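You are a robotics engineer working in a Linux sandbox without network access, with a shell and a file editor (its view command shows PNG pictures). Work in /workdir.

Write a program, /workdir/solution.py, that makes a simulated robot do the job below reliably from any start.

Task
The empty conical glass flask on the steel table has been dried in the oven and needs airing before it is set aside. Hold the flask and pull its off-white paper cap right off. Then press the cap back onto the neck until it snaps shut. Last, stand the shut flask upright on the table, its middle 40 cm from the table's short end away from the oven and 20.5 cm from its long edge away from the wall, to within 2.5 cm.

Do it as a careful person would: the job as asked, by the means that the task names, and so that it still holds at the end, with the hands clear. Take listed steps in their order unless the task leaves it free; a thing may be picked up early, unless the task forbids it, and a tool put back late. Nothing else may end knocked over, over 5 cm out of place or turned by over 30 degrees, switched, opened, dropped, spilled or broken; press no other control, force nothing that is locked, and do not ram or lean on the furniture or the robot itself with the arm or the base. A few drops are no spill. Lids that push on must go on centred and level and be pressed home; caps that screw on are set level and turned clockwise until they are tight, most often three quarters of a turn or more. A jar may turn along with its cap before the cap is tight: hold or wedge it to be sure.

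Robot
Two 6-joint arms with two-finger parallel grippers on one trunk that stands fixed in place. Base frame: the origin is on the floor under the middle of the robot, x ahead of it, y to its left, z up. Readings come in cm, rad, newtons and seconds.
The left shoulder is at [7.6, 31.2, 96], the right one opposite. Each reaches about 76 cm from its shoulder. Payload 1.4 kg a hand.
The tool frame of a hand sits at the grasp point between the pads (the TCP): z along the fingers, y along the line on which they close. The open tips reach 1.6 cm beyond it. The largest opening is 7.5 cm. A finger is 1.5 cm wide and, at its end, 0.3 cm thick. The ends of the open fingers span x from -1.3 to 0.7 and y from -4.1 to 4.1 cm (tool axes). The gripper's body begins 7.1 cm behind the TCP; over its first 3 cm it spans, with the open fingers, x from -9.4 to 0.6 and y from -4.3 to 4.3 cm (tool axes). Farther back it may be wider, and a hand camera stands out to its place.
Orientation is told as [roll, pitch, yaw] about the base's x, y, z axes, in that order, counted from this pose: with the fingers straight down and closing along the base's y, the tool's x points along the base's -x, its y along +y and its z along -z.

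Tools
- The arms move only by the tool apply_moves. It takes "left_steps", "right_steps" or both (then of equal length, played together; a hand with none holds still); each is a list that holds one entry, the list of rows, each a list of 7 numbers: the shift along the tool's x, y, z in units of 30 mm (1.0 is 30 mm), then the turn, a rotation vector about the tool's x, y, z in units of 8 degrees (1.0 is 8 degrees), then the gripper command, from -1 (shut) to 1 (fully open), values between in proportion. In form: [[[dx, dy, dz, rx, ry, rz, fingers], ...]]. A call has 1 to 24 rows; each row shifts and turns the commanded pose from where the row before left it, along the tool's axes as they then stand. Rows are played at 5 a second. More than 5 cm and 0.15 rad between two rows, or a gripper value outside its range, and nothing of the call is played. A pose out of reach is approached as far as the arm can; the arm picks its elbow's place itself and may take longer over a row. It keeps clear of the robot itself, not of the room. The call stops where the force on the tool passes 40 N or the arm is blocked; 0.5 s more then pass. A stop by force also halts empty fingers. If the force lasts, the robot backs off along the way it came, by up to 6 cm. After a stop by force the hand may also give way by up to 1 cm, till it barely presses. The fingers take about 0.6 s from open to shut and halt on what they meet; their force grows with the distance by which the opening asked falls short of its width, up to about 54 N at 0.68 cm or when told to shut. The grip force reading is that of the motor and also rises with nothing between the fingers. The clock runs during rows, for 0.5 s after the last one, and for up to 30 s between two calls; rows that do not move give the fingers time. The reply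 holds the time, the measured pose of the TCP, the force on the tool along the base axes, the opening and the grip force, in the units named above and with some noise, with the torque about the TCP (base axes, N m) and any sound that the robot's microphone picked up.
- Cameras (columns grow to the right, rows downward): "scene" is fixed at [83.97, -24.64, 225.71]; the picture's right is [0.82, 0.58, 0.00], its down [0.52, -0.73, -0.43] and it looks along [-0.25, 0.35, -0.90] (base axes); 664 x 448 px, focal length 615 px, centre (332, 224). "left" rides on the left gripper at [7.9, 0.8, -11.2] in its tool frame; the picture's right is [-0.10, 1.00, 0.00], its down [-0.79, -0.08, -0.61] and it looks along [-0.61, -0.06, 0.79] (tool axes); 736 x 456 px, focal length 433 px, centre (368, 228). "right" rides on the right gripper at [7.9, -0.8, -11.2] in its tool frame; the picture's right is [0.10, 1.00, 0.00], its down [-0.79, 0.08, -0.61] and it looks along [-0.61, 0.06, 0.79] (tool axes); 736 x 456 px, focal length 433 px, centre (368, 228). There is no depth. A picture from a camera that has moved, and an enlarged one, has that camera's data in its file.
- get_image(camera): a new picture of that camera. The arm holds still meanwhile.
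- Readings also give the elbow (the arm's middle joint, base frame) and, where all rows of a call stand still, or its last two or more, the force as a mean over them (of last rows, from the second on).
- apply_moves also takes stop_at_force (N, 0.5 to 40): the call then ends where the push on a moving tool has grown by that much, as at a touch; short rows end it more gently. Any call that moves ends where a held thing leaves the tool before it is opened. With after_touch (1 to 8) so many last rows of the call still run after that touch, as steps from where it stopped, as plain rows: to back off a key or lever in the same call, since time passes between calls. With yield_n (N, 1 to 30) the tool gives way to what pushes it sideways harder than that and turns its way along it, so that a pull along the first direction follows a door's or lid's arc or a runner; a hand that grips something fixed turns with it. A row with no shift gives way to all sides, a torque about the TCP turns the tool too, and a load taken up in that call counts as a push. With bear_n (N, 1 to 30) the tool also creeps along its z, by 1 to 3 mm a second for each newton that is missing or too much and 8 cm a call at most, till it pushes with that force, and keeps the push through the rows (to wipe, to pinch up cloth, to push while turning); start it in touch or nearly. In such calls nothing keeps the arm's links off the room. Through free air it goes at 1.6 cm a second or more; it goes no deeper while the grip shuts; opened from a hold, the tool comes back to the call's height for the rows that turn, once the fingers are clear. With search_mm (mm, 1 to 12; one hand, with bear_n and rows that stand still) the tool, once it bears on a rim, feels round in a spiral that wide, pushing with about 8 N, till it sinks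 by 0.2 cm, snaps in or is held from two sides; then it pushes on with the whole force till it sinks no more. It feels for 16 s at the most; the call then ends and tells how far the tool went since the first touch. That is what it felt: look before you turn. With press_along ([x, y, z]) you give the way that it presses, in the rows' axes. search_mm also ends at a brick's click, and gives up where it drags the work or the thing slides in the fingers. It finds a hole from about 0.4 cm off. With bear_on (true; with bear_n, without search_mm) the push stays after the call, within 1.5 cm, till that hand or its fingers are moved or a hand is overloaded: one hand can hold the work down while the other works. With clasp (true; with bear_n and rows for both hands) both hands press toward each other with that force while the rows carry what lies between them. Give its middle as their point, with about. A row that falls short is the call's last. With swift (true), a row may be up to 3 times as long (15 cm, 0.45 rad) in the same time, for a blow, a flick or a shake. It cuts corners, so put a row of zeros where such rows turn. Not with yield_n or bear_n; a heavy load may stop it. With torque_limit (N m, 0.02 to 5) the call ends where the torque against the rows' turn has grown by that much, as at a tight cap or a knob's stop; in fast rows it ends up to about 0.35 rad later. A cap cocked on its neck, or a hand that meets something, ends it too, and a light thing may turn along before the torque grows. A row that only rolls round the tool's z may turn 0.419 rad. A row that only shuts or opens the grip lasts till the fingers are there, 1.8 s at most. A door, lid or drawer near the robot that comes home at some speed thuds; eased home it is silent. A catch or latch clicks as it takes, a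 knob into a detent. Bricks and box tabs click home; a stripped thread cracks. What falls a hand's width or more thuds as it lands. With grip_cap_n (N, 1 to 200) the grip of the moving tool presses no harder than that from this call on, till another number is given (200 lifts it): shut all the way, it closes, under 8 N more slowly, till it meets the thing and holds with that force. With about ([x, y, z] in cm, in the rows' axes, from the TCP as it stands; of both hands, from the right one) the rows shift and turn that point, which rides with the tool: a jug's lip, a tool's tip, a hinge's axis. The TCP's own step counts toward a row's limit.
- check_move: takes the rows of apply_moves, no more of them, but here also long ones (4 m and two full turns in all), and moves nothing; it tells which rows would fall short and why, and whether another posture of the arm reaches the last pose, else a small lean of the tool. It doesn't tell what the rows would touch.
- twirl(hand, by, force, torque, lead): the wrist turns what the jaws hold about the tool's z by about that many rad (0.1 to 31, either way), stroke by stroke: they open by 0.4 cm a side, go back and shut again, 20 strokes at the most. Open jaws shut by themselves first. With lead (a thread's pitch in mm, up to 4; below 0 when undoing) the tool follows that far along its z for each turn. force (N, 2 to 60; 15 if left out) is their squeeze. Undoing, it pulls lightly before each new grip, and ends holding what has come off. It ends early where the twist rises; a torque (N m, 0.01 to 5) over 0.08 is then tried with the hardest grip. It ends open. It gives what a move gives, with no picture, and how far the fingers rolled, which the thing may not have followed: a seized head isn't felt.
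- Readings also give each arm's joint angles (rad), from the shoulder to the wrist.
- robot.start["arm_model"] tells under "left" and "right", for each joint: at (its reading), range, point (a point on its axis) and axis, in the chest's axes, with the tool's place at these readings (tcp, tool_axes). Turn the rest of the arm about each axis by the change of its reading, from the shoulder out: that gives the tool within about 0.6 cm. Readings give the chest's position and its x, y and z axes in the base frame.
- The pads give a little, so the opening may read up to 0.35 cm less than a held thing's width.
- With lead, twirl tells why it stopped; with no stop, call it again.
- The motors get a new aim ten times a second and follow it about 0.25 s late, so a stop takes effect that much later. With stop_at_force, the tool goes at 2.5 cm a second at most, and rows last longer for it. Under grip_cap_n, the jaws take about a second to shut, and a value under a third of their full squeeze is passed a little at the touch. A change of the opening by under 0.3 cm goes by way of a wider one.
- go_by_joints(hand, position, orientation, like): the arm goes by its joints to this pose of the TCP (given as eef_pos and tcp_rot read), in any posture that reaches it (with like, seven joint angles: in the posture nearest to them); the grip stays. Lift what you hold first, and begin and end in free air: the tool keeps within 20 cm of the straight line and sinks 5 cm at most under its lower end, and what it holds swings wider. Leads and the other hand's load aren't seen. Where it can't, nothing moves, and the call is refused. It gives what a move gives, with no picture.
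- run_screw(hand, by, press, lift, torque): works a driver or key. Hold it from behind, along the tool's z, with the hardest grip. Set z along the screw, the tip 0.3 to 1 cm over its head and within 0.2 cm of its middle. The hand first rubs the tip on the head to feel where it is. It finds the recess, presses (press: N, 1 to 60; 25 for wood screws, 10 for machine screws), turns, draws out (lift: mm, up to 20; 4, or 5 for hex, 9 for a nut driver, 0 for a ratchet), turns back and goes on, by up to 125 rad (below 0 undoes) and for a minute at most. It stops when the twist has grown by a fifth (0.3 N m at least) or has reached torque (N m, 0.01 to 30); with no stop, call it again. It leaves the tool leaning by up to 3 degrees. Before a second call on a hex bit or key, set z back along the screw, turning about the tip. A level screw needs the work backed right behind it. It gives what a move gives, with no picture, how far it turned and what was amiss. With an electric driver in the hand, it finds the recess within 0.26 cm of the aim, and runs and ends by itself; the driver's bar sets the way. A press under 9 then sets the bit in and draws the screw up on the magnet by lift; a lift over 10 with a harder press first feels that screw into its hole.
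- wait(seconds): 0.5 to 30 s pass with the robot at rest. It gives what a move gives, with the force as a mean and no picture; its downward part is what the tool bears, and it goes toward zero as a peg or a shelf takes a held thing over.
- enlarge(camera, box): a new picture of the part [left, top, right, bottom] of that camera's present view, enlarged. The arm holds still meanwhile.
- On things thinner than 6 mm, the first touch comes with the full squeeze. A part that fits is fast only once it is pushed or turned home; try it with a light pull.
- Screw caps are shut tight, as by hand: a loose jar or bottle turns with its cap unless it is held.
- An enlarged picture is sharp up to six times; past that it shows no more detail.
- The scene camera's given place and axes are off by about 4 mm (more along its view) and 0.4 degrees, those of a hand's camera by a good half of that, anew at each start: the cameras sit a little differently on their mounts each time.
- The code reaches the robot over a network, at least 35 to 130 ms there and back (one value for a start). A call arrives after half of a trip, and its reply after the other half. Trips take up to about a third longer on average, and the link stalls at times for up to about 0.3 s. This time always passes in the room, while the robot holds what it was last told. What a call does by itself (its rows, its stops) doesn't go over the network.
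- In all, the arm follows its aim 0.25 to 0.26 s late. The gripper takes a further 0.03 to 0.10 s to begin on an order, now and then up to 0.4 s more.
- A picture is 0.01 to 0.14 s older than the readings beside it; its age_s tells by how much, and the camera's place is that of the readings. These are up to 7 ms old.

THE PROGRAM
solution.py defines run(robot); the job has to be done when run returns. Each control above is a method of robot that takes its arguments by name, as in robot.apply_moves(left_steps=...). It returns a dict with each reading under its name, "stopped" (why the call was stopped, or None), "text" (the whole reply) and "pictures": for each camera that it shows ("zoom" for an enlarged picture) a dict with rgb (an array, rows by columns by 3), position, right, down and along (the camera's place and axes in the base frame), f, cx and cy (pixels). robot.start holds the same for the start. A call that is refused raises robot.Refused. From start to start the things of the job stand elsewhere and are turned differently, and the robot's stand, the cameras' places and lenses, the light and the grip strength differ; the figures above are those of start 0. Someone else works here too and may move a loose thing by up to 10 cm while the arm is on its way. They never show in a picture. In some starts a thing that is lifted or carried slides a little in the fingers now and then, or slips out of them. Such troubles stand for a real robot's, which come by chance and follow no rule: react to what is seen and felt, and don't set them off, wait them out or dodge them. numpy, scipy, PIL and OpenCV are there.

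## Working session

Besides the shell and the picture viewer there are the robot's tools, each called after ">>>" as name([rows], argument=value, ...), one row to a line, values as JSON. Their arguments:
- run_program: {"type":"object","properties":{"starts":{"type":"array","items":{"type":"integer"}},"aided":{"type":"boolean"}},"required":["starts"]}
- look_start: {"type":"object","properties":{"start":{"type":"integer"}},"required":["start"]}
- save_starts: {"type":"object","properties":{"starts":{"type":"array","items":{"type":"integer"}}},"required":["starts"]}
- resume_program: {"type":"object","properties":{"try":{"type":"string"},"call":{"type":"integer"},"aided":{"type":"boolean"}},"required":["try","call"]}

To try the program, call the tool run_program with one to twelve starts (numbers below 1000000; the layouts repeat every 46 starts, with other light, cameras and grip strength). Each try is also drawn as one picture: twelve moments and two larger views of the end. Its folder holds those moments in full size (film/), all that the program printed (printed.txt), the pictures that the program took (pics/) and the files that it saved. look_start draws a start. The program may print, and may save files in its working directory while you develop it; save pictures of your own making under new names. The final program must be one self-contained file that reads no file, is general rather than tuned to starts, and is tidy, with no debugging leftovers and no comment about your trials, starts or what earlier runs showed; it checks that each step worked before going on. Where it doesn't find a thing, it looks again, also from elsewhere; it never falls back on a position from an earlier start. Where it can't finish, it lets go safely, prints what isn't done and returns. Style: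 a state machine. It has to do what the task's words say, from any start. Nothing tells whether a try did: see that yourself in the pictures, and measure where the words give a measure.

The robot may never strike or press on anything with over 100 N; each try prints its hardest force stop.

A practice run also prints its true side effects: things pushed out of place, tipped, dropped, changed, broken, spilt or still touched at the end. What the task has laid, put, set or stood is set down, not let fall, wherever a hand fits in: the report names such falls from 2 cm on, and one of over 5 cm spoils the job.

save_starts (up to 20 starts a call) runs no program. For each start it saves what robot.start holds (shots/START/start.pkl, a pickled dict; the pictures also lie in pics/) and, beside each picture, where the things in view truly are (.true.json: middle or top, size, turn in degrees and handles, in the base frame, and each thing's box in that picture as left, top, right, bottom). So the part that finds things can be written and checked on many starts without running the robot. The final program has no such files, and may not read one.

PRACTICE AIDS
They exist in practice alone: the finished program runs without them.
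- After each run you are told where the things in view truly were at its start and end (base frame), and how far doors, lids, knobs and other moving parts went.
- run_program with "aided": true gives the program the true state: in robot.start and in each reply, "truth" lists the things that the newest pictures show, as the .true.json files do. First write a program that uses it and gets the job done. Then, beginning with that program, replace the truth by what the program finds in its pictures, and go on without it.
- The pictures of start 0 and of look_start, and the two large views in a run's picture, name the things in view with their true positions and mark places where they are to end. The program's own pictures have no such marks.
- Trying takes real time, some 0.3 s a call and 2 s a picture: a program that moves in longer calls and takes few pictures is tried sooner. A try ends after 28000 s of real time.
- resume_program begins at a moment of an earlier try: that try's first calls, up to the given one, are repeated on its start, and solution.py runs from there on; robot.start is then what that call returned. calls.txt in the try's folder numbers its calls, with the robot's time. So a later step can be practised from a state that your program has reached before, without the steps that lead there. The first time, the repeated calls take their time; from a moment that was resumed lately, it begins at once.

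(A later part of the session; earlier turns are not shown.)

>>> run_program(starts=[327,328,329,330,331,332,333,334,335,336,337,338])

```text
start 327: the program ran to its end; ended at 109 s after 77 calls; force stops 0; side effects: none; picture: runs/058_start327/film.png
truly, at the start (base frame, cm): conical flask middle [55.1, 2.5, 97.1], turned -90.0 degrees; prep table top top [90.0, 12.4, 90.0], turned 0.0 degrees; sample box lid middle [60.8, 30.0, 94.1], turned -180.0 degrees; sample box middle [60.8, 30.0, 92.3], turned -180.0 degrees; paper cover middle [55.1, 2.5, 102.7], turned -90.0 degrees; petri dish middle [40.0, 0.0, 90.7], turned -180.0 degrees; oven flex middle [88.3, 42.7, 104.2]
truly, at the end (base frame, cm): conical flask middle [69.1, 3.2, 97.1], turned -152.0 degrees; prep table top top [90.0, 12.4, 90.0], turned 0.0 degrees; sample box lid middle [60.8, 30.0, 94.1], turned -180.0 degrees; sample box middle [60.8, 30.0, 92.3], turned -180.0 degrees; petri dish middle [40.0, 0.0, 90.7], turned -180.0 degrees
Done: the flask is aired, shut and 0.7 cm from its place.

start 328: the program ran to its end; ended at 112 s after 73 calls; force stops 0; side effects: none; picture: runs/058_start328/film.png
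truly, at the start (base frame, cm): conical flask middle [57.0, -5.7, 97.1], turned -105.0 degrees; prep table top top [90.0, 12.4, 90.0], turned 0.0 degrees; sample box lid middle [65.0, 26.3, 94.1], turned -180.0 degrees; sample box middle [65.0, 26.3, 92.3], turned -180.0 degrees; petri dish middle [40.0, 0.0, 90.7], turned -180.0 degrees; paper cover middle [57.0, -5.7, 102.7], turned -105.0 degrees; oven flex middle [88.3, 42.7, 104.2]
truly, at the end (base frame, cm): conical flask middle [69.2, 3.1, 97.1], turned -165.0 degrees; prep table top top [90.0, 12.4, 90.0], turned 0.0 degrees; sample box lid middle [65.0, 26.3, 94.1], turned -180.0 degrees; petri dish middle [40.0, 0.0, 90.7], turned -180.0 degrees; sample box middle [65.0, 26.3, 92.3], turned -180.0 degrees
Done: the flask is aired, shut and 0.8 cm from its place.

start 329: the program ran to its end; ended at 108 s after 77 calls; force stops 0; side effects: none; picture: runs/058_start329/film.png
truly, at the start (base frame, cm): conical flask middle [57.2, -0.3, 97.1], turned -143.0 degrees; prep table top top [77.4, -35.0, 90.0], turned -90.0 degrees; petri dish middle [65.0, 15.0, 90.7], turned 90.0 degrees; paper cover middle [57.2, -0.3, 102.7], turned -143.0 degrees
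truly, at the end (base frame, cm): conical flask middle [68.2, -15.1, 97.1], turned 155.0 degrees; prep table top top [77.4, -35.0, 90.0], turned -90.0 degrees; paper cover middle [68.2, -15.1, 102.7], turned 154.0 degrees; petri dish middle [65.0, 15.0, 90.7], turned 90.0 degrees; lab oven door middle [59.1, -62.3, 125.5], turned to 0.0 degrees (shut 0.0, open 110.0)
truly, parts that move: lab oven door turns from 0 (shut) to 110 (open) degrees: 0 at the start, 0 to 0 on the way, 0 at the end
Done: the flask is aired, shut and 0.1 cm from its place.

start 330: the program ran to its end; ended at 104 s after 73 calls; force stops 0; side effects: none; picture: runs/058_start330/film.png
truly, at the start (base frame, cm): conical flask middle [54.7, 6.1, 97.1], turned 95.0 degrees; prep table top top [90.0, 12.4, 90.0], turned 0.0 degrees; sample box lid middle [65.0, 37.4, 94.1], turned 180.0 degrees; sample box middle [65.0, 37.4, 92.3], turned -180.0 degrees; paper cover middle [54.7, 6.1, 102.7], turned 95.0 degrees; petri dish middle [40.0, 0.0, 90.7], turned -180.0 degrees; oven flex middle [88.3, 42.7, 104.2]
truly, at the end (base frame, cm): conical flask middle [69.4, 2.9, 97.1], turned 155.0 degrees; prep table top top [90.0, 12.4, 90.0], turned 0.0 degrees; sample box lid middle [65.0, 37.4, 94.1], turned 180.0 degrees; petri dish middle [40.0, 0.0, 90.7], turned -180.0 degrees; sample box middle [65.0, 37.4, 92.3], turned -180.0 degrees
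Done: the flask is aired, shut and 0.3 cm from its place.

start 331: the program ran to its end; ended at 141 s after 101 calls; force stops 0; side effects: none; picture: runs/058_start331/film.png
truly, at the start (base frame, cm): conical flask middle [63.6, -8.3, 97.1], turned -155.0 degrees; prep table top top [77.4, -25.0, 90.0], turned -90.0 degrees; petri dish middle [65.0, 25.0, 90.7], turned 90.0 degrees; paper cover middle [63.6, -8.3, 102.7], turned -155.0 degrees
truly, at the end (base frame, cm): conical flask middle [67.7, -5.7, 97.1], turned 132.0 degrees; prep table top top [77.4, -25.0, 90.0], turned -90.0 degrees; lab oven door middle [59.1, -52.3, 125.5], turned to 0.0 degrees (shut 0.0, open 110.0); petri dish middle [65.0, 25.0, 90.7], turned 90.0 degrees; paper cover middle [67.7, -5.7, 102.7], turned 132.0 degrees
truly, parts that move: lab oven door turns from 0 (shut) to 110 (open) degrees: 0 at the start, 0 to 0 on the way, 0 at the end
Done: the flask is aired, shut and 0.9 cm from its place.

start 332: the program ran to its end; ended at 140 s after 103 calls; force stops 0; side effects: none; picture: runs/058_start332/film.png
truly, at the start (base frame, cm): conical flask middle [70.4, 8.6, 97.1], turned 100.0 degrees; prep table top top [77.4, -25.0, 90.0], turned -90.0 degrees; petri dish middle [65.0, 25.0, 90.7], turned 90.0 degrees; paper cover middle [70.4, 8.6, 102.7], turned 100.0 degrees; lab oven heat dial middle [57.4, -68.0, 97.2], turned to -0.0 degrees (shut 0.0, open 270.0)
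truly, at the end (base frame, cm): conical flask middle [68.1, -5.4, 97.1], turned 30.0 degrees; prep table top top [77.4, -25.0, 90.0], turned -90.0 degrees; lab oven door middle [59.1, -52.3, 125.5], turned to 0.0 degrees (shut 0.0, open 110.0); petri dish middle [65.0, 25.0, 90.7], turned 90.0 degrees; paper cover middle [68.1, -5.4, 102.7], turned 30.0 degrees
truly, parts that move: lab oven heat dial turns from 0 (shut) to 270 (open) degrees: -0 at the start, -0 to -0 on the way, -0 at the end; lab oven door turns from 0 (shut) to 110 (open) degrees: 0 at the start, 0 to 0 on the way, 0 at the end
Done: the flask is aired, shut and 0.7 cm from its place.

start 333: the program ran to its end; ended at 99 s after 70 calls; force stops 0; side effects: none; picture: runs/058_start333/film.png
truly, at the start (base frame, cm): conical flask middle [54.5, -2.6, 97.1], turned -131.0 degrees; prep table top top [90.0, 12.4, 90.0], turned 0.0 degrees; sample box lid middle [65.0, 19.3, 94.1], turned -180.0 degrees; sample box middle [65.0, 19.3, 92.3], turned -180.0 degrees; petri dish middle [40.0, 0.0, 90.7], turned -180.0 degrees; paper cover middle [54.5, -2.6, 102.7], turned -131.0 degrees; oven flex middle [88.3, 42.7, 104.2]
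truly, at the end (base frame, cm): conical flask middle [69.1, 3.2, 97.1], turned 167.0 degrees; prep table top top [90.0, 12.4, 90.0], turned 0.0 degrees; sample box lid middle [65.0, 19.3, 94.1], turned -180.0 degrees; petri dish middle [40.0, 0.0, 90.7], turned -180.0 degrees; sample box middle [65.0, 19.3, 92.3], turned -180.0 degrees
Done: the flask is aired, shut and 0.6 cm from its place.

start 334: the program ran to its end; ended at 107 s after 75 calls; force stops 0; side effects: none; picture: runs/058_start334/film.png
truly, at the start (base frame, cm): conical flask middle [51.9, 7.8, 97.1], turned 75.0 degrees; prep table top top [90.0, 12.4, 90.0], turned 0.0 degrees; sample box lid middle [68.8, 30.0, 94.1], turned -180.0 degrees; paper cover middle [51.9, 7.8, 102.7], turned 75.0 degrees; sample box middle [68.8, 30.0, 92.3], turned -180.0 degrees; petri dish middle [40.0, 0.0, 90.7], turned -180.0 degrees; oven flex middle [88.3, 42.7, 104.2]
truly, at the end (base frame, cm): conical flask middle [69.9, 2.9, 97.1], turned 142.0 degrees; prep table top top [90.0, 12.4, 90.0], turned 0.0 degrees; petri dish middle [40.0, 0.0, 90.7], turned -180.0 degrees; sample box lid middle [68.8, 30.0, 94.1], turned -180.0 degrees; sample box middle [68.8, 30.0, 92.3], turned -180.0 degrees
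Done: the flask is aired, shut and 0.4 cm from its place.

start 335: the program ran to its end; ended at 163 s after 119 calls; force stops 0; side effects: none; picture: runs/058_start335/film.png
truly, at the start (base frame, cm): conical flask middle [60.0, -6.9, 97.1], turned -180.0 degrees; prep table top top [95.0, 17.4, 90.0], turned 0.0 degrees; petri dish middle [45.0, 5.0, 90.7], turned -180.0 degrees; paper cover middle [60.0, -6.9, 102.7], turned -180.0 degrees; sample box middle [70.0, 20.1, 92.3], turned -180.0 degrees; sample box lid middle [70.0, 20.1, 94.1], turned -180.0 degrees
truly, at the end (base frame, cm): conical flask middle [74.8, 7.0, 97.1], turned -178.0 degrees; prep table top top [95.0, 17.4, 90.0], turned 0.0 degrees; petri dish middle [45.0, 5.0, 90.7], turned -180.0 degrees; sample box lid middle [70.0, 20.1, 94.1], turned -180.0 degrees; sample box middle [70.0, 20.1, 92.3], turned -180.0 degrees
Done: the flask is aired, shut and 0.7 cm from its place.

start 336: the program ran to its end; ended at 148 s after 105 calls; force stops 0; side effects: none; picture: runs/058_start336/film.png
truly, at the start (base frame, cm): conical flask middle [62.4, 7.8, 97.1], turned -36.0 degrees; prep table top top [86.5, -26.6, 90.0], turned -45.0 degrees; petri dish middle [42.4, 0.0, 90.7], turned 135.0 degrees; paper cover middle [62.4, 7.8, 102.7], turned -36.0 degrees
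truly, at the end (base frame, cm): conical flask middle [65.1, -18.5, 97.1], turned -99.0 degrees; prep table top top [86.5, -26.6, 90.0], turned -45.0 degrees; paper cover middle [65.1, -18.5, 102.7], turned -99.0 degrees; petri dish middle [42.4, 0.0, 90.7], turned 135.0 degrees
Done: the flask is aired, shut and 1.0 cm from its place.

start 337: the program ran to its end; ended at 218 s after 149 calls; force stops 0; side effects: none; picture: runs/058_start337/film.png
truly, at the start (base frame, cm): conical flask middle [59.7, 8.3, 97.1], turned 112.0 degrees; prep table top top [90.0, 22.4, 90.0], turned 0.0 degrees; petri dish middle [40.0, 10.0, 90.7], turned -180.0 degrees; sample box lid middle [65.0, 36.9, 94.1], turned -180.0 degrees; sample box middle [65.0, 36.9, 92.3], turned -180.0 degrees
truly, at the end (base frame, cm): conical flask middle [70.1, 13.2, 97.1], turned 176.0 degrees; prep table top top [90.0, 22.4, 90.0], turned 0.0 degrees; petri dish middle [40.0, 10.0, 90.7], turned -180.0 degrees; sample box lid middle [65.0, 36.9, 94.1], turned -180.0 degrees; sample box middle [65.0, 36.9, 92.3], turned -180.0 degrees; paper cover middle [70.1, 13.2, 102.7], turned 177.0 degrees
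Done: the flask is aired, shut and 0.2 cm from its place.

start 338: the program ran to its end; ended at 138 s after 98 calls; force stops 0; side effects: none; picture: runs/058_start338/film.png
truly, at the start (base frame, cm): conical flask middle [69.9, -10.6, 97.1], turned -88.0 degrees; petri dish middle [65.0, 25.0, 90.7], turned 90.0 degrees; paper cover middle [69.9, -10.6, 102.7], turned -88.0 degrees
truly, at the end (base frame, cm): conical flask middle [67.4, -5.0, 97.1], turned -139.0 degrees; lab oven door middle [59.1, -52.3, 125.5], turned to 0.0 degrees (shut 0.0, open 110.0); petri dish middle [65.0, 25.0, 90.7], turned 90.0 degrees; paper cover middle [67.4, -5.0, 102.7], turned -139.0 degrees
truly, parts that move: lab oven door turns from 0 (shut) to 110 (open) degrees: 0 at the start, 0 to 0 on the way, 0 at the end
Done: the flask is aired, shut and 0.4 cm from its place.
```

>>> run_program(starts=[339,340,341,342,343,344,345,346,347,348,349,350])

```text
start 339: the program ran to its end; ended at 138 s after 98 calls; force stops 0; side effects: none; picture: runs/059_start339/film.png
truly, at the start (base frame, cm): conical flask middle [62.1, -1.1, 97.1], turned 163.0 degrees; prep table top top [90.0, 22.4, 90.0], turned 0.0 degrees; paper cover middle [62.1, -1.1, 102.7], turned 163.0 degrees; petri dish middle [40.0, 10.0, 90.7], turned -180.0 degrees
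truly, at the end (base frame, cm): conical flask middle [70.1, 12.5, 97.1], turned -133.0 degrees; prep table top top [90.0, 22.4, 90.0], turned 0.0 degrees; petri dish middle [40.0, 10.0, 90.7], turned -180.0 degrees; sample box lid middle [65.0, 30.2, 94.1], turned -180.0 degrees; sample box middle [65.0, 30.2, 92.3], turned -180.0 degrees; paper cover middle [70.1, 12.5, 102.7], turned -133.0 degrees
Done: the flask is aired, shut and 0.6 cm from its place.

start 340: the program ran to its end; ended at 101 s after 73 calls; force stops 0; side effects: none; picture: runs/059_start340/film.png
truly, at the start (base frame, cm): conical flask middle [55.2, 7.2, 97.1], turned -86.0 degrees; prep table top top [86.5, -26.6, 90.0], turned -45.0 degrees; petri dish middle [42.4, 0.0, 90.7], turned 135.0 degrees; paper cover middle [55.2, 7.2, 102.7], turned -86.0 degrees
truly, at the end (base frame, cm): conical flask middle [65.1, -18.5, 97.1], turned -155.0 degrees; prep table top top [86.5, -26.6, 90.0], turned -45.0 degrees; paper cover middle [65.1, -18.5, 102.7], turned -154.0 degrees; petri dish middle [42.4, 0.0, 90.7], turned 135.0 degrees
Done: the flask is aired, shut and 0.4 cm from its place.

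start 341: the program ran to its end; ended at 101 s after 73 calls; force stops 0; side effects: none; picture: runs/059_start341/film.png
truly, at the start (base frame, cm): conical flask middle [53.5, 9.1, 97.1], turned -142.0 degrees; prep table top top [90.0, 22.4, 90.0], turned 0.0 degrees; petri dish middle [40.0, 10.0, 90.7], turned -180.0 degrees; sample box lid middle [65.0, 44.6, 94.1], turned -180.0 degrees; sample box middle [65.0, 44.6, 92.3], turned -180.0 degrees; paper cover middle [53.5, 9.1, 102.7], turned -142.0 degrees
truly, at the end (base frame, cm): conical flask middle [70.0, 12.6, 97.1], turned -80.0 degrees; prep table top top [90.0, 22.4, 90.0], turned 0.0 degrees; petri dish middle [40.0, 10.0, 90.7], turned -180.0 degrees; sample box lid middle [65.0, 44.6, 94.1], turned -180.0 degrees; sample box middle [65.0, 44.6, 92.3], turned -180.0 degrees; paper cover middle [70.0, 12.6, 102.7], turned -83.0 degrees
Done: the flask is aired, shut and 0.5 cm from its place.

start 342: the program ran to its end; ended at 169 s after 124 calls; force stops 0; side effects: none; picture: runs/059_start342/film.png
truly, at the start (base frame, cm): conical flask middle [60.4, -2.9, 97.1], turned 68.0 degrees; prep table top top [90.0, 22.4, 90.0], turned 0.0 degrees; paper cover middle [60.4, -2.9, 102.7], turned 68.0 degrees; petri dish middle [40.0, 10.0, 90.7], turned -180.0 degrees; sample box lid middle [65.0, 35.8, 94.1], turned -180.0 degrees; sample box middle [65.0, 35.8, 92.3], turned -180.0 degrees
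truly, at the end (base frame, cm): conical flask middle [68.8, 12.4, 97.1], turned 128.0 degrees; prep table top top [90.0, 22.4, 90.0], turned 0.0 degrees; petri dish middle [40.0, 10.0, 90.7], turned -180.0 degrees; sample box lid middle [65.0, 35.8, 94.1], turned -180.0 degrees; sample box middle [65.0, 35.8, 92.3], turned -180.0 degrees; paper cover middle [68.8, 12.4, 102.7], turned 129.0 degrees
Trouble in carry_over: the flask slipped
Done: the flask is aired, shut and 1.2 cm from its place.

start 343: the program ran to its end; ended at 145 s after 106 calls; force stops 0; side effects: none; picture: runs/059_start343/film.png
truly, at the start (base frame, cm): conical flask middle [63.1, -2.9, 97.1], turned -19.0 degrees; prep table top top [90.0, 12.4, 90.0], turned 0.0 degrees; sample box lid middle [77.5, 30.0, 94.1], turned -180.0 degrees; petri dish middle [40.0, 0.0, 90.7], turned -180.0 degrees; sample box middle [77.5, 30.0, 92.3], turned -180.0 degrees; paper cover middle [63.1, -2.9, 102.7], turned -19.0 degrees; oven flex middle [88.3, 42.7, 104.2]
truly, at the end (base frame, cm): conical flask middle [69.2, 3.1, 97.1], turned 51.0 degrees; prep table top top [90.0, 12.4, 90.0], turned 0.0 degrees; petri dish middle [40.0, 0.0, 90.7], turned -180.0 degrees
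Done: the flask is aired, shut and 0.7 cm from its place.

start 344: the program ran to its end; ended at 140 s after 103 calls; force stops 0; side effects: none; picture: runs/059_start344/film.png
truly, at the start (base frame, cm): conical flask middle [61.2, 20.3, 97.1], turned -84.0 degrees; prep table top top [90.0, 17.4, 90.0], turned 0.0 degrees; paper cover middle [61.2, 20.3, 102.7], turned -84.0 degrees; sample box lid middle [70.3, 35.0, 94.1], turned -180.0 degrees; sample box middle [70.3, 35.0, 92.3], turned -180.0 degrees; petri dish middle [40.0, 5.0, 90.7], turned -180.0 degrees; oven flex middle [88.3, 47.7, 104.2]
truly, at the end (base frame, cm): conical flask middle [70.2, 8.5, 97.1], turned -31.0 degrees; prep table top top [90.0, 17.4, 90.0], turned 0.0 degrees; petri dish middle [40.0, 5.0, 90.7], turned -180.0 degrees; sample box lid middle [70.3, 35.0, 94.1], turned -180.0 degrees; sample box middle [70.3, 35.0, 92.3], turned -180.0 degrees; paper cover middle [70.2, 8.5, 102.7], turned -31.0 degrees
Done: the flask is aired, shut and 0.2 cm from its place.

start 345: the program ran to its end; ended at 281 s after 194 calls; force stops 0; side effects: none; picture: runs/059_start345/film.png
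truly, at the start (base frame, cm): conical flask middle [61.1, -1.0, 97.1], turned 149.0 degrees; prep table top top [82.4, -20.0, 90.0], turned -90.0 degrees; petri dish middle [70.0, 30.0, 90.7], turned 90.0 degrees; paper cover middle [61.1, -1.0, 102.7], turned 149.0 degrees
truly, at the end (base frame, cm): conical flask middle [73.0, 0.5, 97.1], turned 152.0 degrees; prep table top top [82.4, -20.0, 90.0], turned -90.0 degrees; lab oven door middle [64.1, -47.3, 125.5], turned to 0.0 degrees (shut 0.0, open 110.0); petri dish middle [70.0, 30.0, 90.7], turned 90.0 degrees
truly, parts that move: lab oven door turns from 0 (shut) to 110 (open) degrees: 0 at the start, 0 to 0 on the way, 0 at the end; lab oven heat dial turns from 0 (shut) to 270 (open) degrees: -0 at the start, -0 to -0 on the way, -0 at the end
Trouble in carry_over: the flask slipped
Done: the flask is aired, shut and 0.7 cm from its place.

start 346: the program ran to its end; ended at 173 s after 121 calls; force stops 0; side effects: none; picture: runs/059_start346/film.png
truly, at the start (base frame, cm): conical flask middle [62.4, -23.6, 97.1], turned -171.0 degrees; prep table top top [77.4, -35.0, 90.0], turned -90.0 degrees; paper cover middle [62.4, -23.6, 102.7], turned -171.0 degrees; petri dish middle [65.0, 15.0, 90.7], turned 90.0 degrees
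truly, at the end (base frame, cm): conical flask middle [68.8, -15.0, 97.1], turned 134.0 degrees; prep table top top [77.4, -35.0, 90.0], turned -90.0 degrees; paper cover middle [68.8, -15.0, 102.7], turned 134.0 degrees; petri dish middle [65.0, 15.0, 90.7], turned 90.0 degrees; lab oven door middle [59.1, -62.3, 125.5], turned to 0.0 degrees (shut 0.0, open 110.0)
truly, parts that move: lab oven door turns from 0 (shut) to 110 (open) degrees: 0 at the start, 0 to 0 on the way, 0 at the end
Trouble in carry_over: the flask slipped
Done: the flask is aired, shut and 0.7 cm from its place.

start 347: the program ran to its end; ended at 142 s after 101 calls; force stops 0; side effects: none; picture: runs/059_start347/film.png
truly, at the start (base frame, cm): conical flask middle [62.7, 2.0, 97.1], turned -1.0 degrees; prep table top top [77.4, -35.0, 90.0], turned -90.0 degrees; petri dish middle [65.0, 15.0, 90.7], turned 90.0 degrees; paper cover middle [62.7, 2.0, 102.7], turned -1.0 degrees
truly, at the end (base frame, cm): conical flask middle [67.1, -14.5, 97.1], turned -88.0 degrees; prep table top top [77.4, -35.0, 90.0], turned -90.0 degrees; paper cover middle [67.1, -14.5, 102.7], turned -88.0 degrees; petri dish middle [65.0, 15.0, 90.7], turned 90.0 degrees; lab oven door middle [59.1, -62.3, 125.5], turned to 0.0 degrees (shut 0.0, open 110.0)
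truly, parts that move: lab oven door turns from 0 (shut) to 110 (open) degrees: 0 at the start, 0 to 0 on the way, 0 at the end
Done: the flask is aired, shut and 1.1 cm from its place.

start 348: the program ran to its end; ended at 136 s after 97 calls; force stops 0; side effects: none; picture: runs/059_start348/film.png
truly, at the start (base frame, cm): conical flask middle [69.5, 5.0, 97.1], turned -62.0 degrees; prep table top top [90.0, 22.4, 90.0], turned 0.0 degrees; petri dish middle [40.0, 10.0, 90.7], turned -180.0 degrees
truly, at the end (base frame, cm): conical flask middle [69.0, 12.7, 97.1], turned -21.0 degrees; prep table top top [90.0, 22.4, 90.0], turned 0.0 degrees; petri dish middle [40.0, 10.0, 90.7], turned -180.0 degrees; paper cover middle [69.0, 12.7, 102.7], turned -20.0 degrees
Trouble in carry_over: the flask slipped
Done: the flask is aired, shut and 0.7 cm from its place.

start 349: the program ran to its end; ended at 103 s after 76 calls; force stops 0; side effects: none; picture: runs/059_start349/film.png
truly, at the start (base frame, cm): conical flask middle [53.4, -2.5, 97.1], turned 23.0 degrees; prep table top top [90.0, 22.4, 90.0], turned 0.0 degrees; paper cover middle [53.4, -2.5, 102.7], turned 23.0 degrees; petri dish middle [40.0, 10.0, 90.7], turned -180.0 degrees
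truly, at the end (base frame, cm): conical flask middle [68.8, 12.7, 97.1], turned 90.0 degrees; prep table top top [90.0, 22.4, 90.0], turned 0.0 degrees; petri dish middle [40.0, 10.0, 90.7], turned -180.0 degrees; sample box lid middle [65.0, 27.3, 94.1], turned -180.0 degrees; sample box middle [65.0, 27.3, 92.3], turned -180.0 degrees; paper cover middle [68.8, 12.7, 102.7], turned 90.0 degrees
Done: the flask is aired, shut and 1.0 cm from its place.

start 350: the program ran to its end; ended at 106 s after 78 calls; force stops 0; side effects: none; picture: runs/059_start350/film.png
truly, at the start (base frame, cm): conical flask middle [57.8, 4.1, 97.1], turned 22.0 degrees; prep table top top [77.4, -25.0, 90.0], turned -90.0 degrees; petri dish middle [65.0, 25.0, 90.7], turned 90.0 degrees; paper cover middle [57.8, 4.1, 102.7], turned 22.0 degrees
truly, at the end (base frame, cm): conical flask middle [68.4, -5.5, 97.1], turned -32.0 degrees; prep table top top [77.4, -25.0, 90.0], turned -90.0 degrees; lab oven door middle [59.1, -52.3, 125.5], turned to 0.0 degrees (shut 0.0, open 110.0); petri dish middle [65.0, 25.0, 90.7], turned 90.0 degrees; paper cover middle [68.4, -5.5, 102.7], turned -32.0 degrees
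truly, parts that move: lab oven door turns from 0 (shut) to 110 (open) degrees: 0 at the start, 0 to 0 on the way, 0 at the end
Done: the flask is aired, shut and 0.8 cm from its place.
```

>>> run_program(starts=[351,352,353,354,355,356,357,358,359,360])

```text
start 351: the program ran to its end; ended at 181 s after 117 calls; force stops 0; side effects: none; picture: runs/060_start351/film.png
truly, at the start (base frame, cm): conical flask middle [75.6, -4.5, 97.1], turned -72.0 degrees; prep table top top [82.4, -20.0, 90.0], turned -90.0 degrees; petri dish middle [70.0, 30.0, 90.7], turned 90.0 degrees
truly, at the end (base frame, cm): conical flask middle [73.2, 0.0, 97.1], turned -74.0 degrees; prep table top top [82.4, -20.0, 90.0], turned -90.0 degrees; lab oven door middle [64.1, -47.3, 125.5], turned to 0.0 degrees (shut 0.0, open 110.0); petri dish middle [70.0, 30.0, 90.7], turned 90.0 degrees
truly, parts that move: lab oven door turns from 0 (shut) to 110 (open) degrees: 0 at the start, 0 to 0 on the way, 0 at the end
Done: the flask is aired, shut and 0.1 cm from its place.

start 352: the program ran to its end; ended at 189 s after 133 calls; force stops 0; side effects: none; picture: runs/060_start352/film.png
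truly, at the start (base frame, cm): conical flask middle [60.4, 4.9, 97.1], turned -102.0 degrees; prep table top top [90.0, 12.4, 90.0], turned 0.0 degrees; sample box lid middle [60.7, 30.0, 94.1], turned -180.0 degrees; sample box middle [60.7, 30.0, 92.3], turned -180.0 degrees; paper cover middle [60.4, 4.9, 102.7], turned -102.0 degrees; petri dish middle [40.0, 0.0, 90.7], turned -180.0 degrees; oven flex middle [88.3, 42.7, 104.2]
truly, at the end (base frame, cm): conical flask middle [70.0, 3.1, 97.1], turned -35.0 degrees; prep table top top [90.0, 12.4, 90.0], turned 0.0 degrees; sample box lid middle [60.7, 30.0, 94.1], turned -180.0 degrees; sample box middle [60.7, 30.0, 92.3], turned -180.0 degrees; petri dish middle [40.0, 0.0, 90.7], turned -180.0 degrees
Trouble in carry_over: the flask slipped
Done: the flask is aired, shut and 0.1 cm from its place.

start 353: the program ran to its end; ended at 153 s after 107 calls; force stops 0; side effects: none; picture: runs/060_start353/film.png
truly, at the start (base frame, cm): conical flask middle [62.7, 8.8, 97.1], turned 131.0 degrees; prep table top top [90.0, 12.4, 90.0], turned 0.0 degrees; paper cover middle [62.7, 8.8, 102.7], turned 131.0 degrees; sample box lid middle [75.0, 30.0, 94.1], turned -180.0 degrees; sample box middle [75.0, 30.0, 92.3], turned -180.0 degrees; petri dish middle [40.0, 0.0, 90.7], turned -180.0 degrees; oven flex middle [88.3, 42.7, 104.2]
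truly, at the end (base frame, cm): conical flask middle [70.2, 3.5, 97.1], turned -168.0 degrees; prep table top top [90.0, 12.4, 90.0], turned 0.0 degrees; petri dish middle [40.0, 0.0, 90.7], turned -180.0 degrees; sample box lid middle [75.0, 30.0, 94.1], turned -180.0 degrees
Done: the flask is aired, shut and 0.4 cm from its place.

start 354: the program ran to its end; ended at 171 s after 113 calls; force stops 0; side effects: none; picture: runs/060_start354/film.png
truly, at the start (base frame, cm): conical flask middle [67.2, -5.2, 97.1], turned -104.0 degrees; prep table top top [82.4, -20.0, 90.0], turned -90.0 degrees; petri dish middle [70.0, 30.0, 90.7], turned 90.0 degrees; paper cover middle [67.2, -5.2, 102.7], turned -104.0 degrees
truly, at the end (base frame, cm): conical flask middle [73.0, -0.1, 97.1], turned -104.0 degrees; prep table top top [82.4, -20.0, 90.0], turned -90.0 degrees; lab oven door middle [64.1, -47.3, 125.5], turned to 0.0 degrees (shut 0.0, open 110.0); petri dish middle [70.0, 30.0, 90.7], turned 90.0 degrees
truly, parts that move: lab oven door turns from 0 (shut) to 110 (open) degrees: 0 at the start, 0 to 0 on the way, 0 at the end
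Done: the flask is aired, shut and 0.2 cm from its place.

start 355: the program ran to its end; ended at 144 s after 101 calls; force stops 0; side effects: none; picture: runs/060_start355/film.png
truly, at the start (base frame, cm): conical flask middle [67.7, 12.0, 97.1], turned 162.0 degrees; prep table top top [90.0, 17.4, 90.0], turned 0.0 degrees; sample box lid middle [70.9, 35.0, 94.1], turned -180.0 degrees; sample box middle [70.9, 35.0, 92.3], turned -180.0 degrees; paper cover middle [67.7, 12.0, 102.7], turned 162.0 degrees; petri dish middle [40.0, 5.0, 90.7], turned -180.0 degrees
truly, at the end (base frame, cm): conical flask middle [69.7, 7.9, 97.1], turned -160.0 degrees; prep table top top [90.0, 17.4, 90.0], turned 0.0 degrees; petri dish middle [40.0, 5.0, 90.7], turned -180.0 degrees; sample box lid middle [70.9, 35.0, 94.1], turned -180.0 degrees; sample box middle [70.9, 35.0, 92.3], turned -180.0 degrees; paper cover middle [69.7, 7.9, 102.7], turned -159.0 degrees
Done: the flask is aired, shut and 0.4 cm from its place.

start 356: the program ran to its end; ended at 145 s after 103 calls; force stops 0; side effects: none; picture: runs/060_start356/film.png
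truly, at the start (base frame, cm): conical flask middle [59.5, 5.5, 97.1], turned 161.0 degrees; prep table top top [90.0, 17.4, 90.0], turned 0.0 degrees; sample box lid middle [65.0, 25.1, 94.1], turned -180.0 degrees; sample box middle [65.0, 25.1, 92.3], turned -180.0 degrees; paper cover middle [59.5, 5.5, 102.7], turned 161.0 degrees; petri dish middle [40.0, 5.0, 90.7], turned -180.0 degrees
truly, at the end (base frame, cm): conical flask middle [70.1, 8.4, 97.1], turned -119.0 degrees; prep table top top [90.0, 17.4, 90.0], turned 0.0 degrees; petri dish middle [40.0, 5.0, 90.7], turned -180.0 degrees; sample box lid middle [65.0, 25.1, 94.1], turned -180.0 degrees; sample box middle [65.0, 25.1, 92.3], turned -180.0 degrees; paper cover middle [70.1, 8.4, 102.7], turned -123.0 degrees
Done: the flask is aired, shut and 0.1 cm from its place.

start 357: the program ran to its end; ended at 137 s after 99 calls; force stops 0; side effects: none; picture: runs/060_start357/film.png
truly, at the start (base frame, cm): conical flask middle [43.5, 20.5, 97.1], turned 173.0 degrees; prep table top top [90.0, 22.4, 90.0], turned 0.0 degrees; paper cover middle [43.5, 20.5, 102.7], turned 173.0 degrees; petri dish middle [40.0, 10.0, 90.7], turned -180.0 degrees; sample box lid middle [65.0, 46.9, 94.1], turned 180.0 degrees; sample box middle [65.0, 46.9, 92.3], turned -180.0 degrees
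truly, at the end (base frame, cm): conical flask middle [69.8, 12.6, 97.1], turned -125.0 degrees; prep table top top [90.0, 22.4, 90.0], turned 0.0 degrees; petri dish middle [40.0, 10.0, 90.7], turned -180.0 degrees; sample box lid middle [65.0, 46.9, 94.1], turned 180.0 degrees; sample box middle [65.0, 46.9, 92.3], turned -180.0 degrees; paper cover middle [69.8, 12.6, 102.7], turned -125.0 degrees
Done: the flask is aired, shut and 0.2 cm from its place.

start 358: the program ran to its end; ended at 103 s after 71 calls; force stops 0; side effects: none; picture: runs/060_start358/film.png
truly, at the start (base frame, cm): conical flask middle [59.1, 1.9, 97.1], turned 12.0 degrees; prep table top top [77.4, -35.0, 90.0], turned -90.0 degrees; petri dish middle [65.0, 15.0, 90.7], turned 90.0 degrees; paper cover middle [59.1, 1.9, 102.7], turned 12.0 degrees
truly, at the end (base frame, cm): conical flask middle [68.0, -14.4, 97.1], turned -47.0 degrees; prep table top top [77.4, -35.0, 90.0], turned -90.0 degrees; paper cover middle [68.0, -14.4, 102.7], turned -47.0 degrees; petri dish middle [65.0, 15.0, 90.7], turned 90.0 degrees; lab oven door middle [59.1, -62.3, 125.5], turned to 0.0 degrees (shut 0.0, open 110.0)
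truly, parts that move: lab oven door turns from 0 (shut) to 110 (open) degrees: 0 at the start, 0 to 0 on the way, 0 at the end
Done: the flask is aired, shut and 0.3 cm from its place.

start 359: the program ran to its end; ended at 106 s after 75 calls; force stops 0; side effects: none; picture: runs/060_start359/film.png
truly, at the start (base frame, cm): conical flask middle [53.7, 1.6, 97.1], turned 107.0 degrees; sample box lid middle [65.0, 24.1, 94.1], turned -180.0 degrees; sample box middle [65.0, 24.1, 92.3], turned -180.0 degrees; paper cover middle [53.7, 1.6, 102.7], turned 107.0 degrees; petri dish middle [40.0, 0.0, 90.7], turned -180.0 degrees; oven flex middle [88.3, 42.7, 104.2]
truly, at the end (base frame, cm): conical flask middle [69.8, 2.0, 97.1], turned 169.0 degrees; prep table top top [90.0, 12.4, 90.0], turned 0.0 degrees; petri dish middle [40.0, 0.0, 90.7], turned -180.0 degrees; sample box lid middle [65.0, 24.1, 94.1], turned -180.0 degrees; sample box middle [65.0, 24.1, 92.3], turned -180.0 degrees
Done: the flask is aired, shut and 1.0 cm from its place.

start 360: the program ran to its end; ended at 174 s after 115 calls; force stops 0; side effects: none; picture: runs/060_start360/film.png
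truly, at the start (base frame, cm): conical flask middle [69.0, -15.5, 97.1], turned -9.0 degrees; prep table top top [82.4, -20.0, 90.0], turned -90.0 degrees; petri dish middle [70.0, 30.0, 90.7], turned 90.0 degrees; paper cover middle [69.0, -15.5, 102.7], turned -9.0 degrees
truly, at the end (base frame, cm): conical flask middle [72.9, 0.6, 97.1], turned 26.0 degrees; prep table top top [82.4, -20.0, 90.0], turned -90.0 degrees; lab oven door middle [64.1, -47.3, 125.5], turned to 0.0 degrees (shut 0.0, open 110.0); petri dish middle [70.0, 30.0, 90.7], turned 90.0 degrees
truly, parts that move: lab oven door turns from 0 (shut) to 110 (open) degrees: 0 at the start, 0 to 0 on the way, 0 at the end
Done: the flask is aired, shut and 0.4 cm from its place.
```

```bash
cd /workdir && ls runs/059_start345/film; python3 - <<'EOF'
import cv2,glob,numpy as np
ims=[]
for s in (317,320,325,326,327,328,330,333,334,335,343,345,351,352,353,354,359,360):
    f=sorted(glob.glob('runs/0*_start%d/film.png'%s))[-1]
    i=cv2.imread(f)[600:]
    row=[]
    for k,h in enumerate((i[:,:640],i[:,640:])):
        g=(h[...,1]>240)&(h[...,0]<30)&(h[...,2]<30)
        g=cv2.erode(g.astype(np.uint8),np.ones((9,1),np.uint8))
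        p=np.argwhere(g)
        y,x=(p.mean(0).astype(int) if len(p) else (200,320))
        r=45 if k==0 else 90
        h=cv2.copyMakeBorder(h,r,r,r,r,0)[y:y+2*r,x:x+2*r]
        row.append(cv2.resize(h if k==0 else h[::-1,::-1],(200,200),interpolation=cv2.INTER_CUBIC))
    r=np.hstack(row); cv2.putText(r,str(s),(3,16),0,0.6,(0,0,255),2); ims.append(r)
while len(ims)%4: ims.append(0*ims[0])
cv2.imwrite('dev/m1.png',np.vstack([np.hstack(ims[k:k+4]) for k in range(0,len(ims),4)]))
EOF
```

```text
00_0s.png
01_25s.png
02_47s.png
03_58s.png
04_80s.png
05_104s.png
06_139s.png
07_157s.png
08_186s.png
09_211s.png
10_247s.png
11_281s.png
```

View /workdir/dev/m1.png

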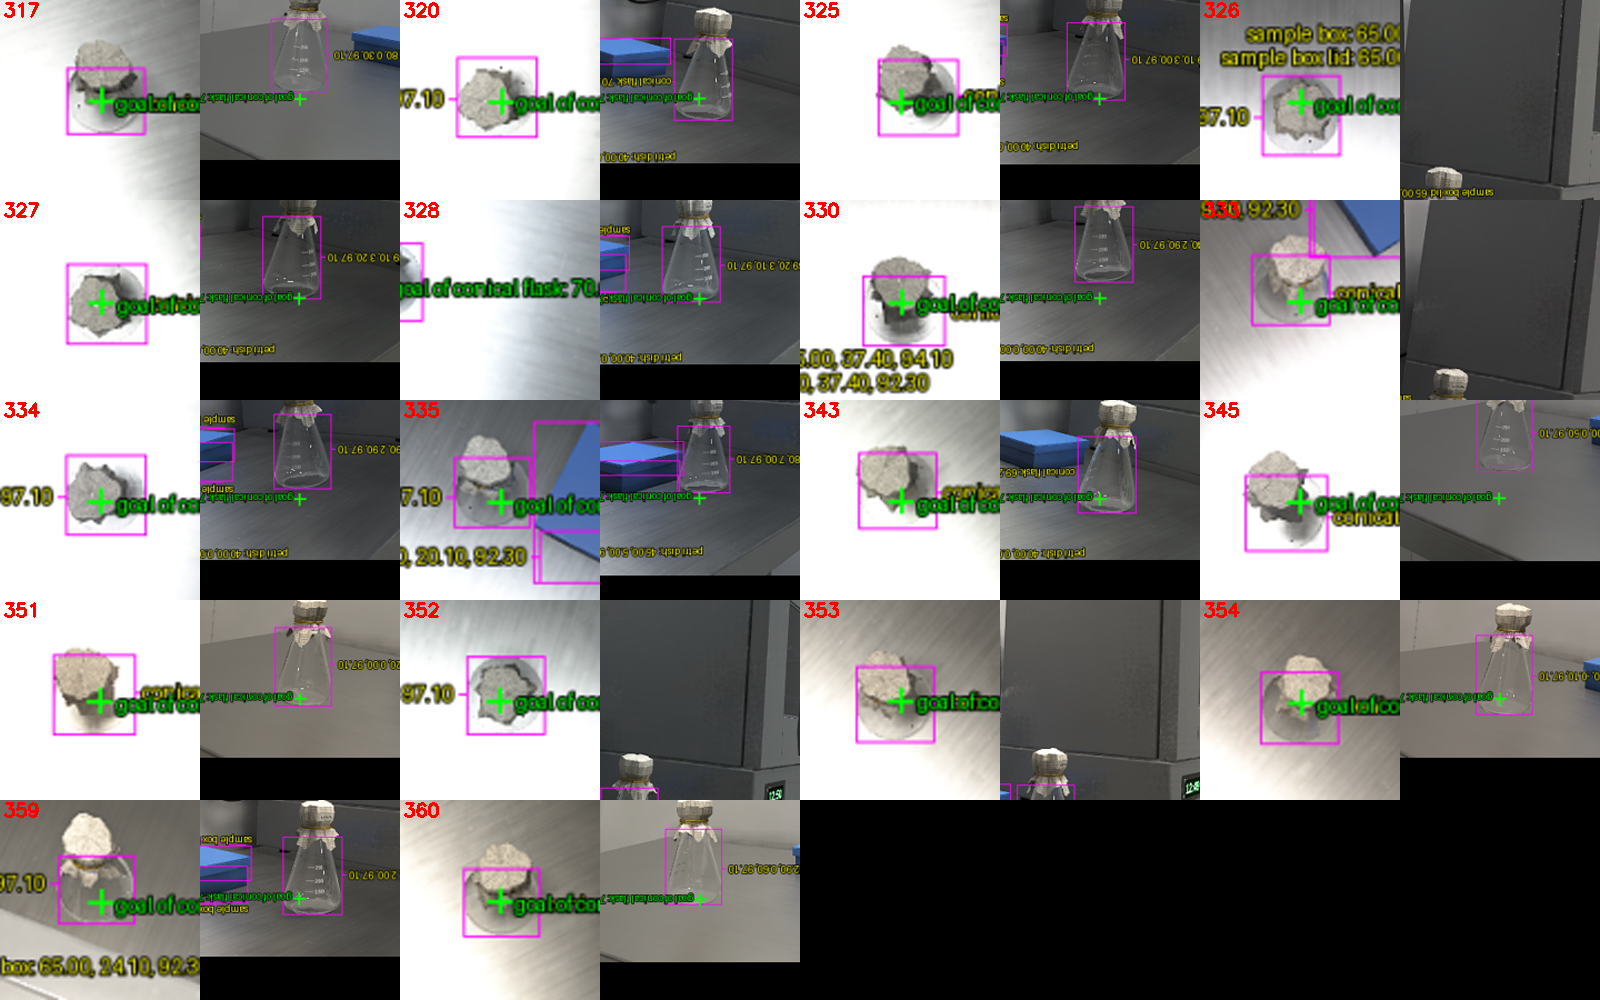

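View /workdir/runs/059_start345/film.png

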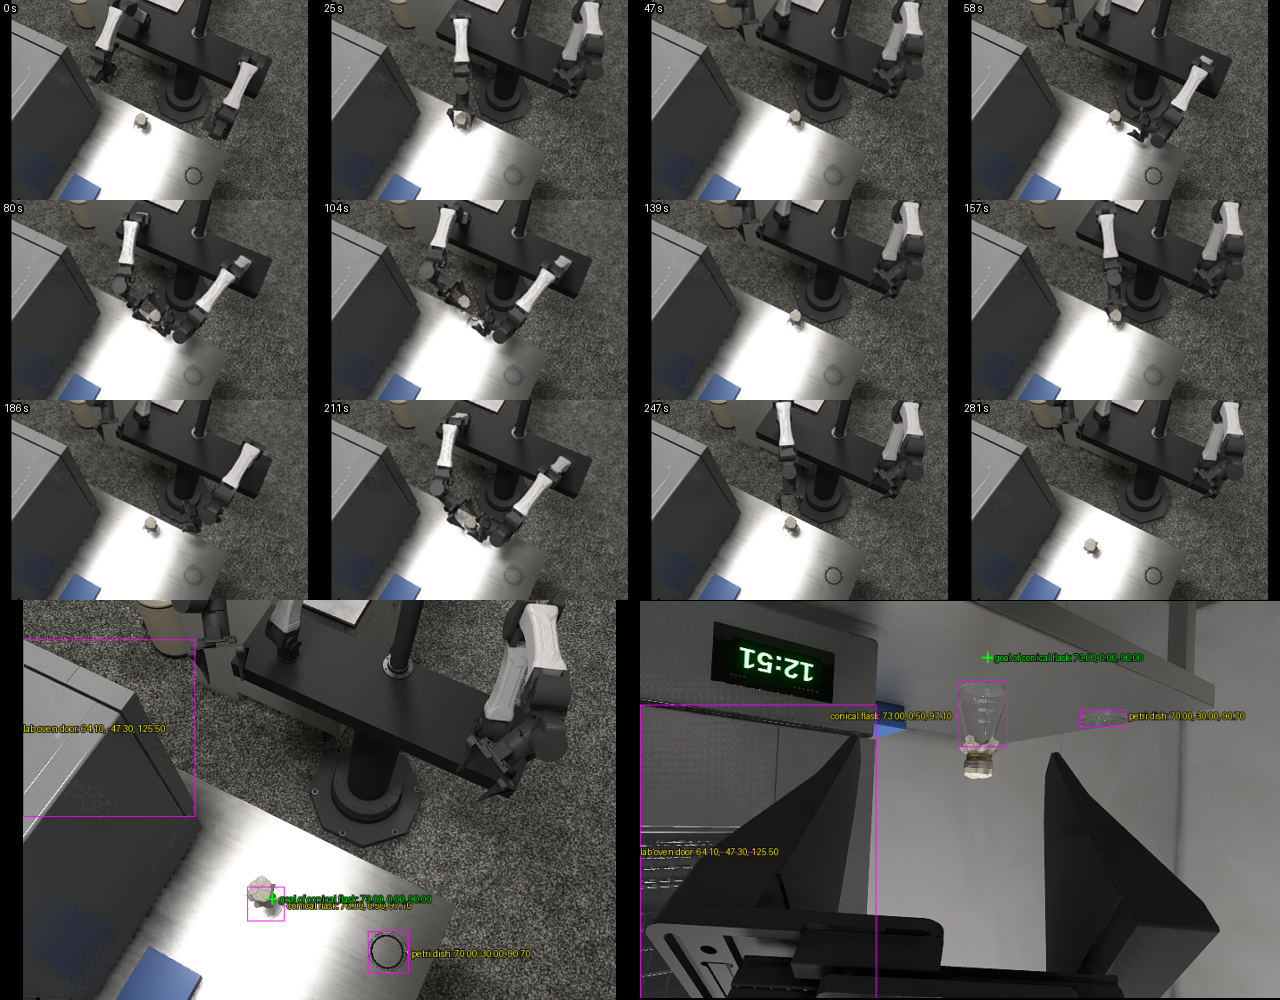

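```bash
cd /workdir && md5sum solution.py dev/final_c.txt runs/060_start360/solution.py; grep -nE "DBG|debug|truth|open\(|pickle|imread|imwrite|TODO" solution.py; grep -n "print(" solution.py; python3 -m pyflakes solution.py 2>&1 | head
```

```text
66c1e3875d8de160000a42607b541118  solution.py
66c1e3875d8de160000a42607b541118  dev/final_c.txt
66c1e3875d8de160000a42607b541118  runs/060_start360/solution.py
778:                print(f"Trouble in {state.__name__}: {trouble}")
805:            print("The flask was not found." if self.table else "The table was not found.")
1088:        print("The cap was not found on the neck.")
1109:        print("Not done: " + "; ".join(undone) + "." if undone else
python3.13: No module named pyflakes
```

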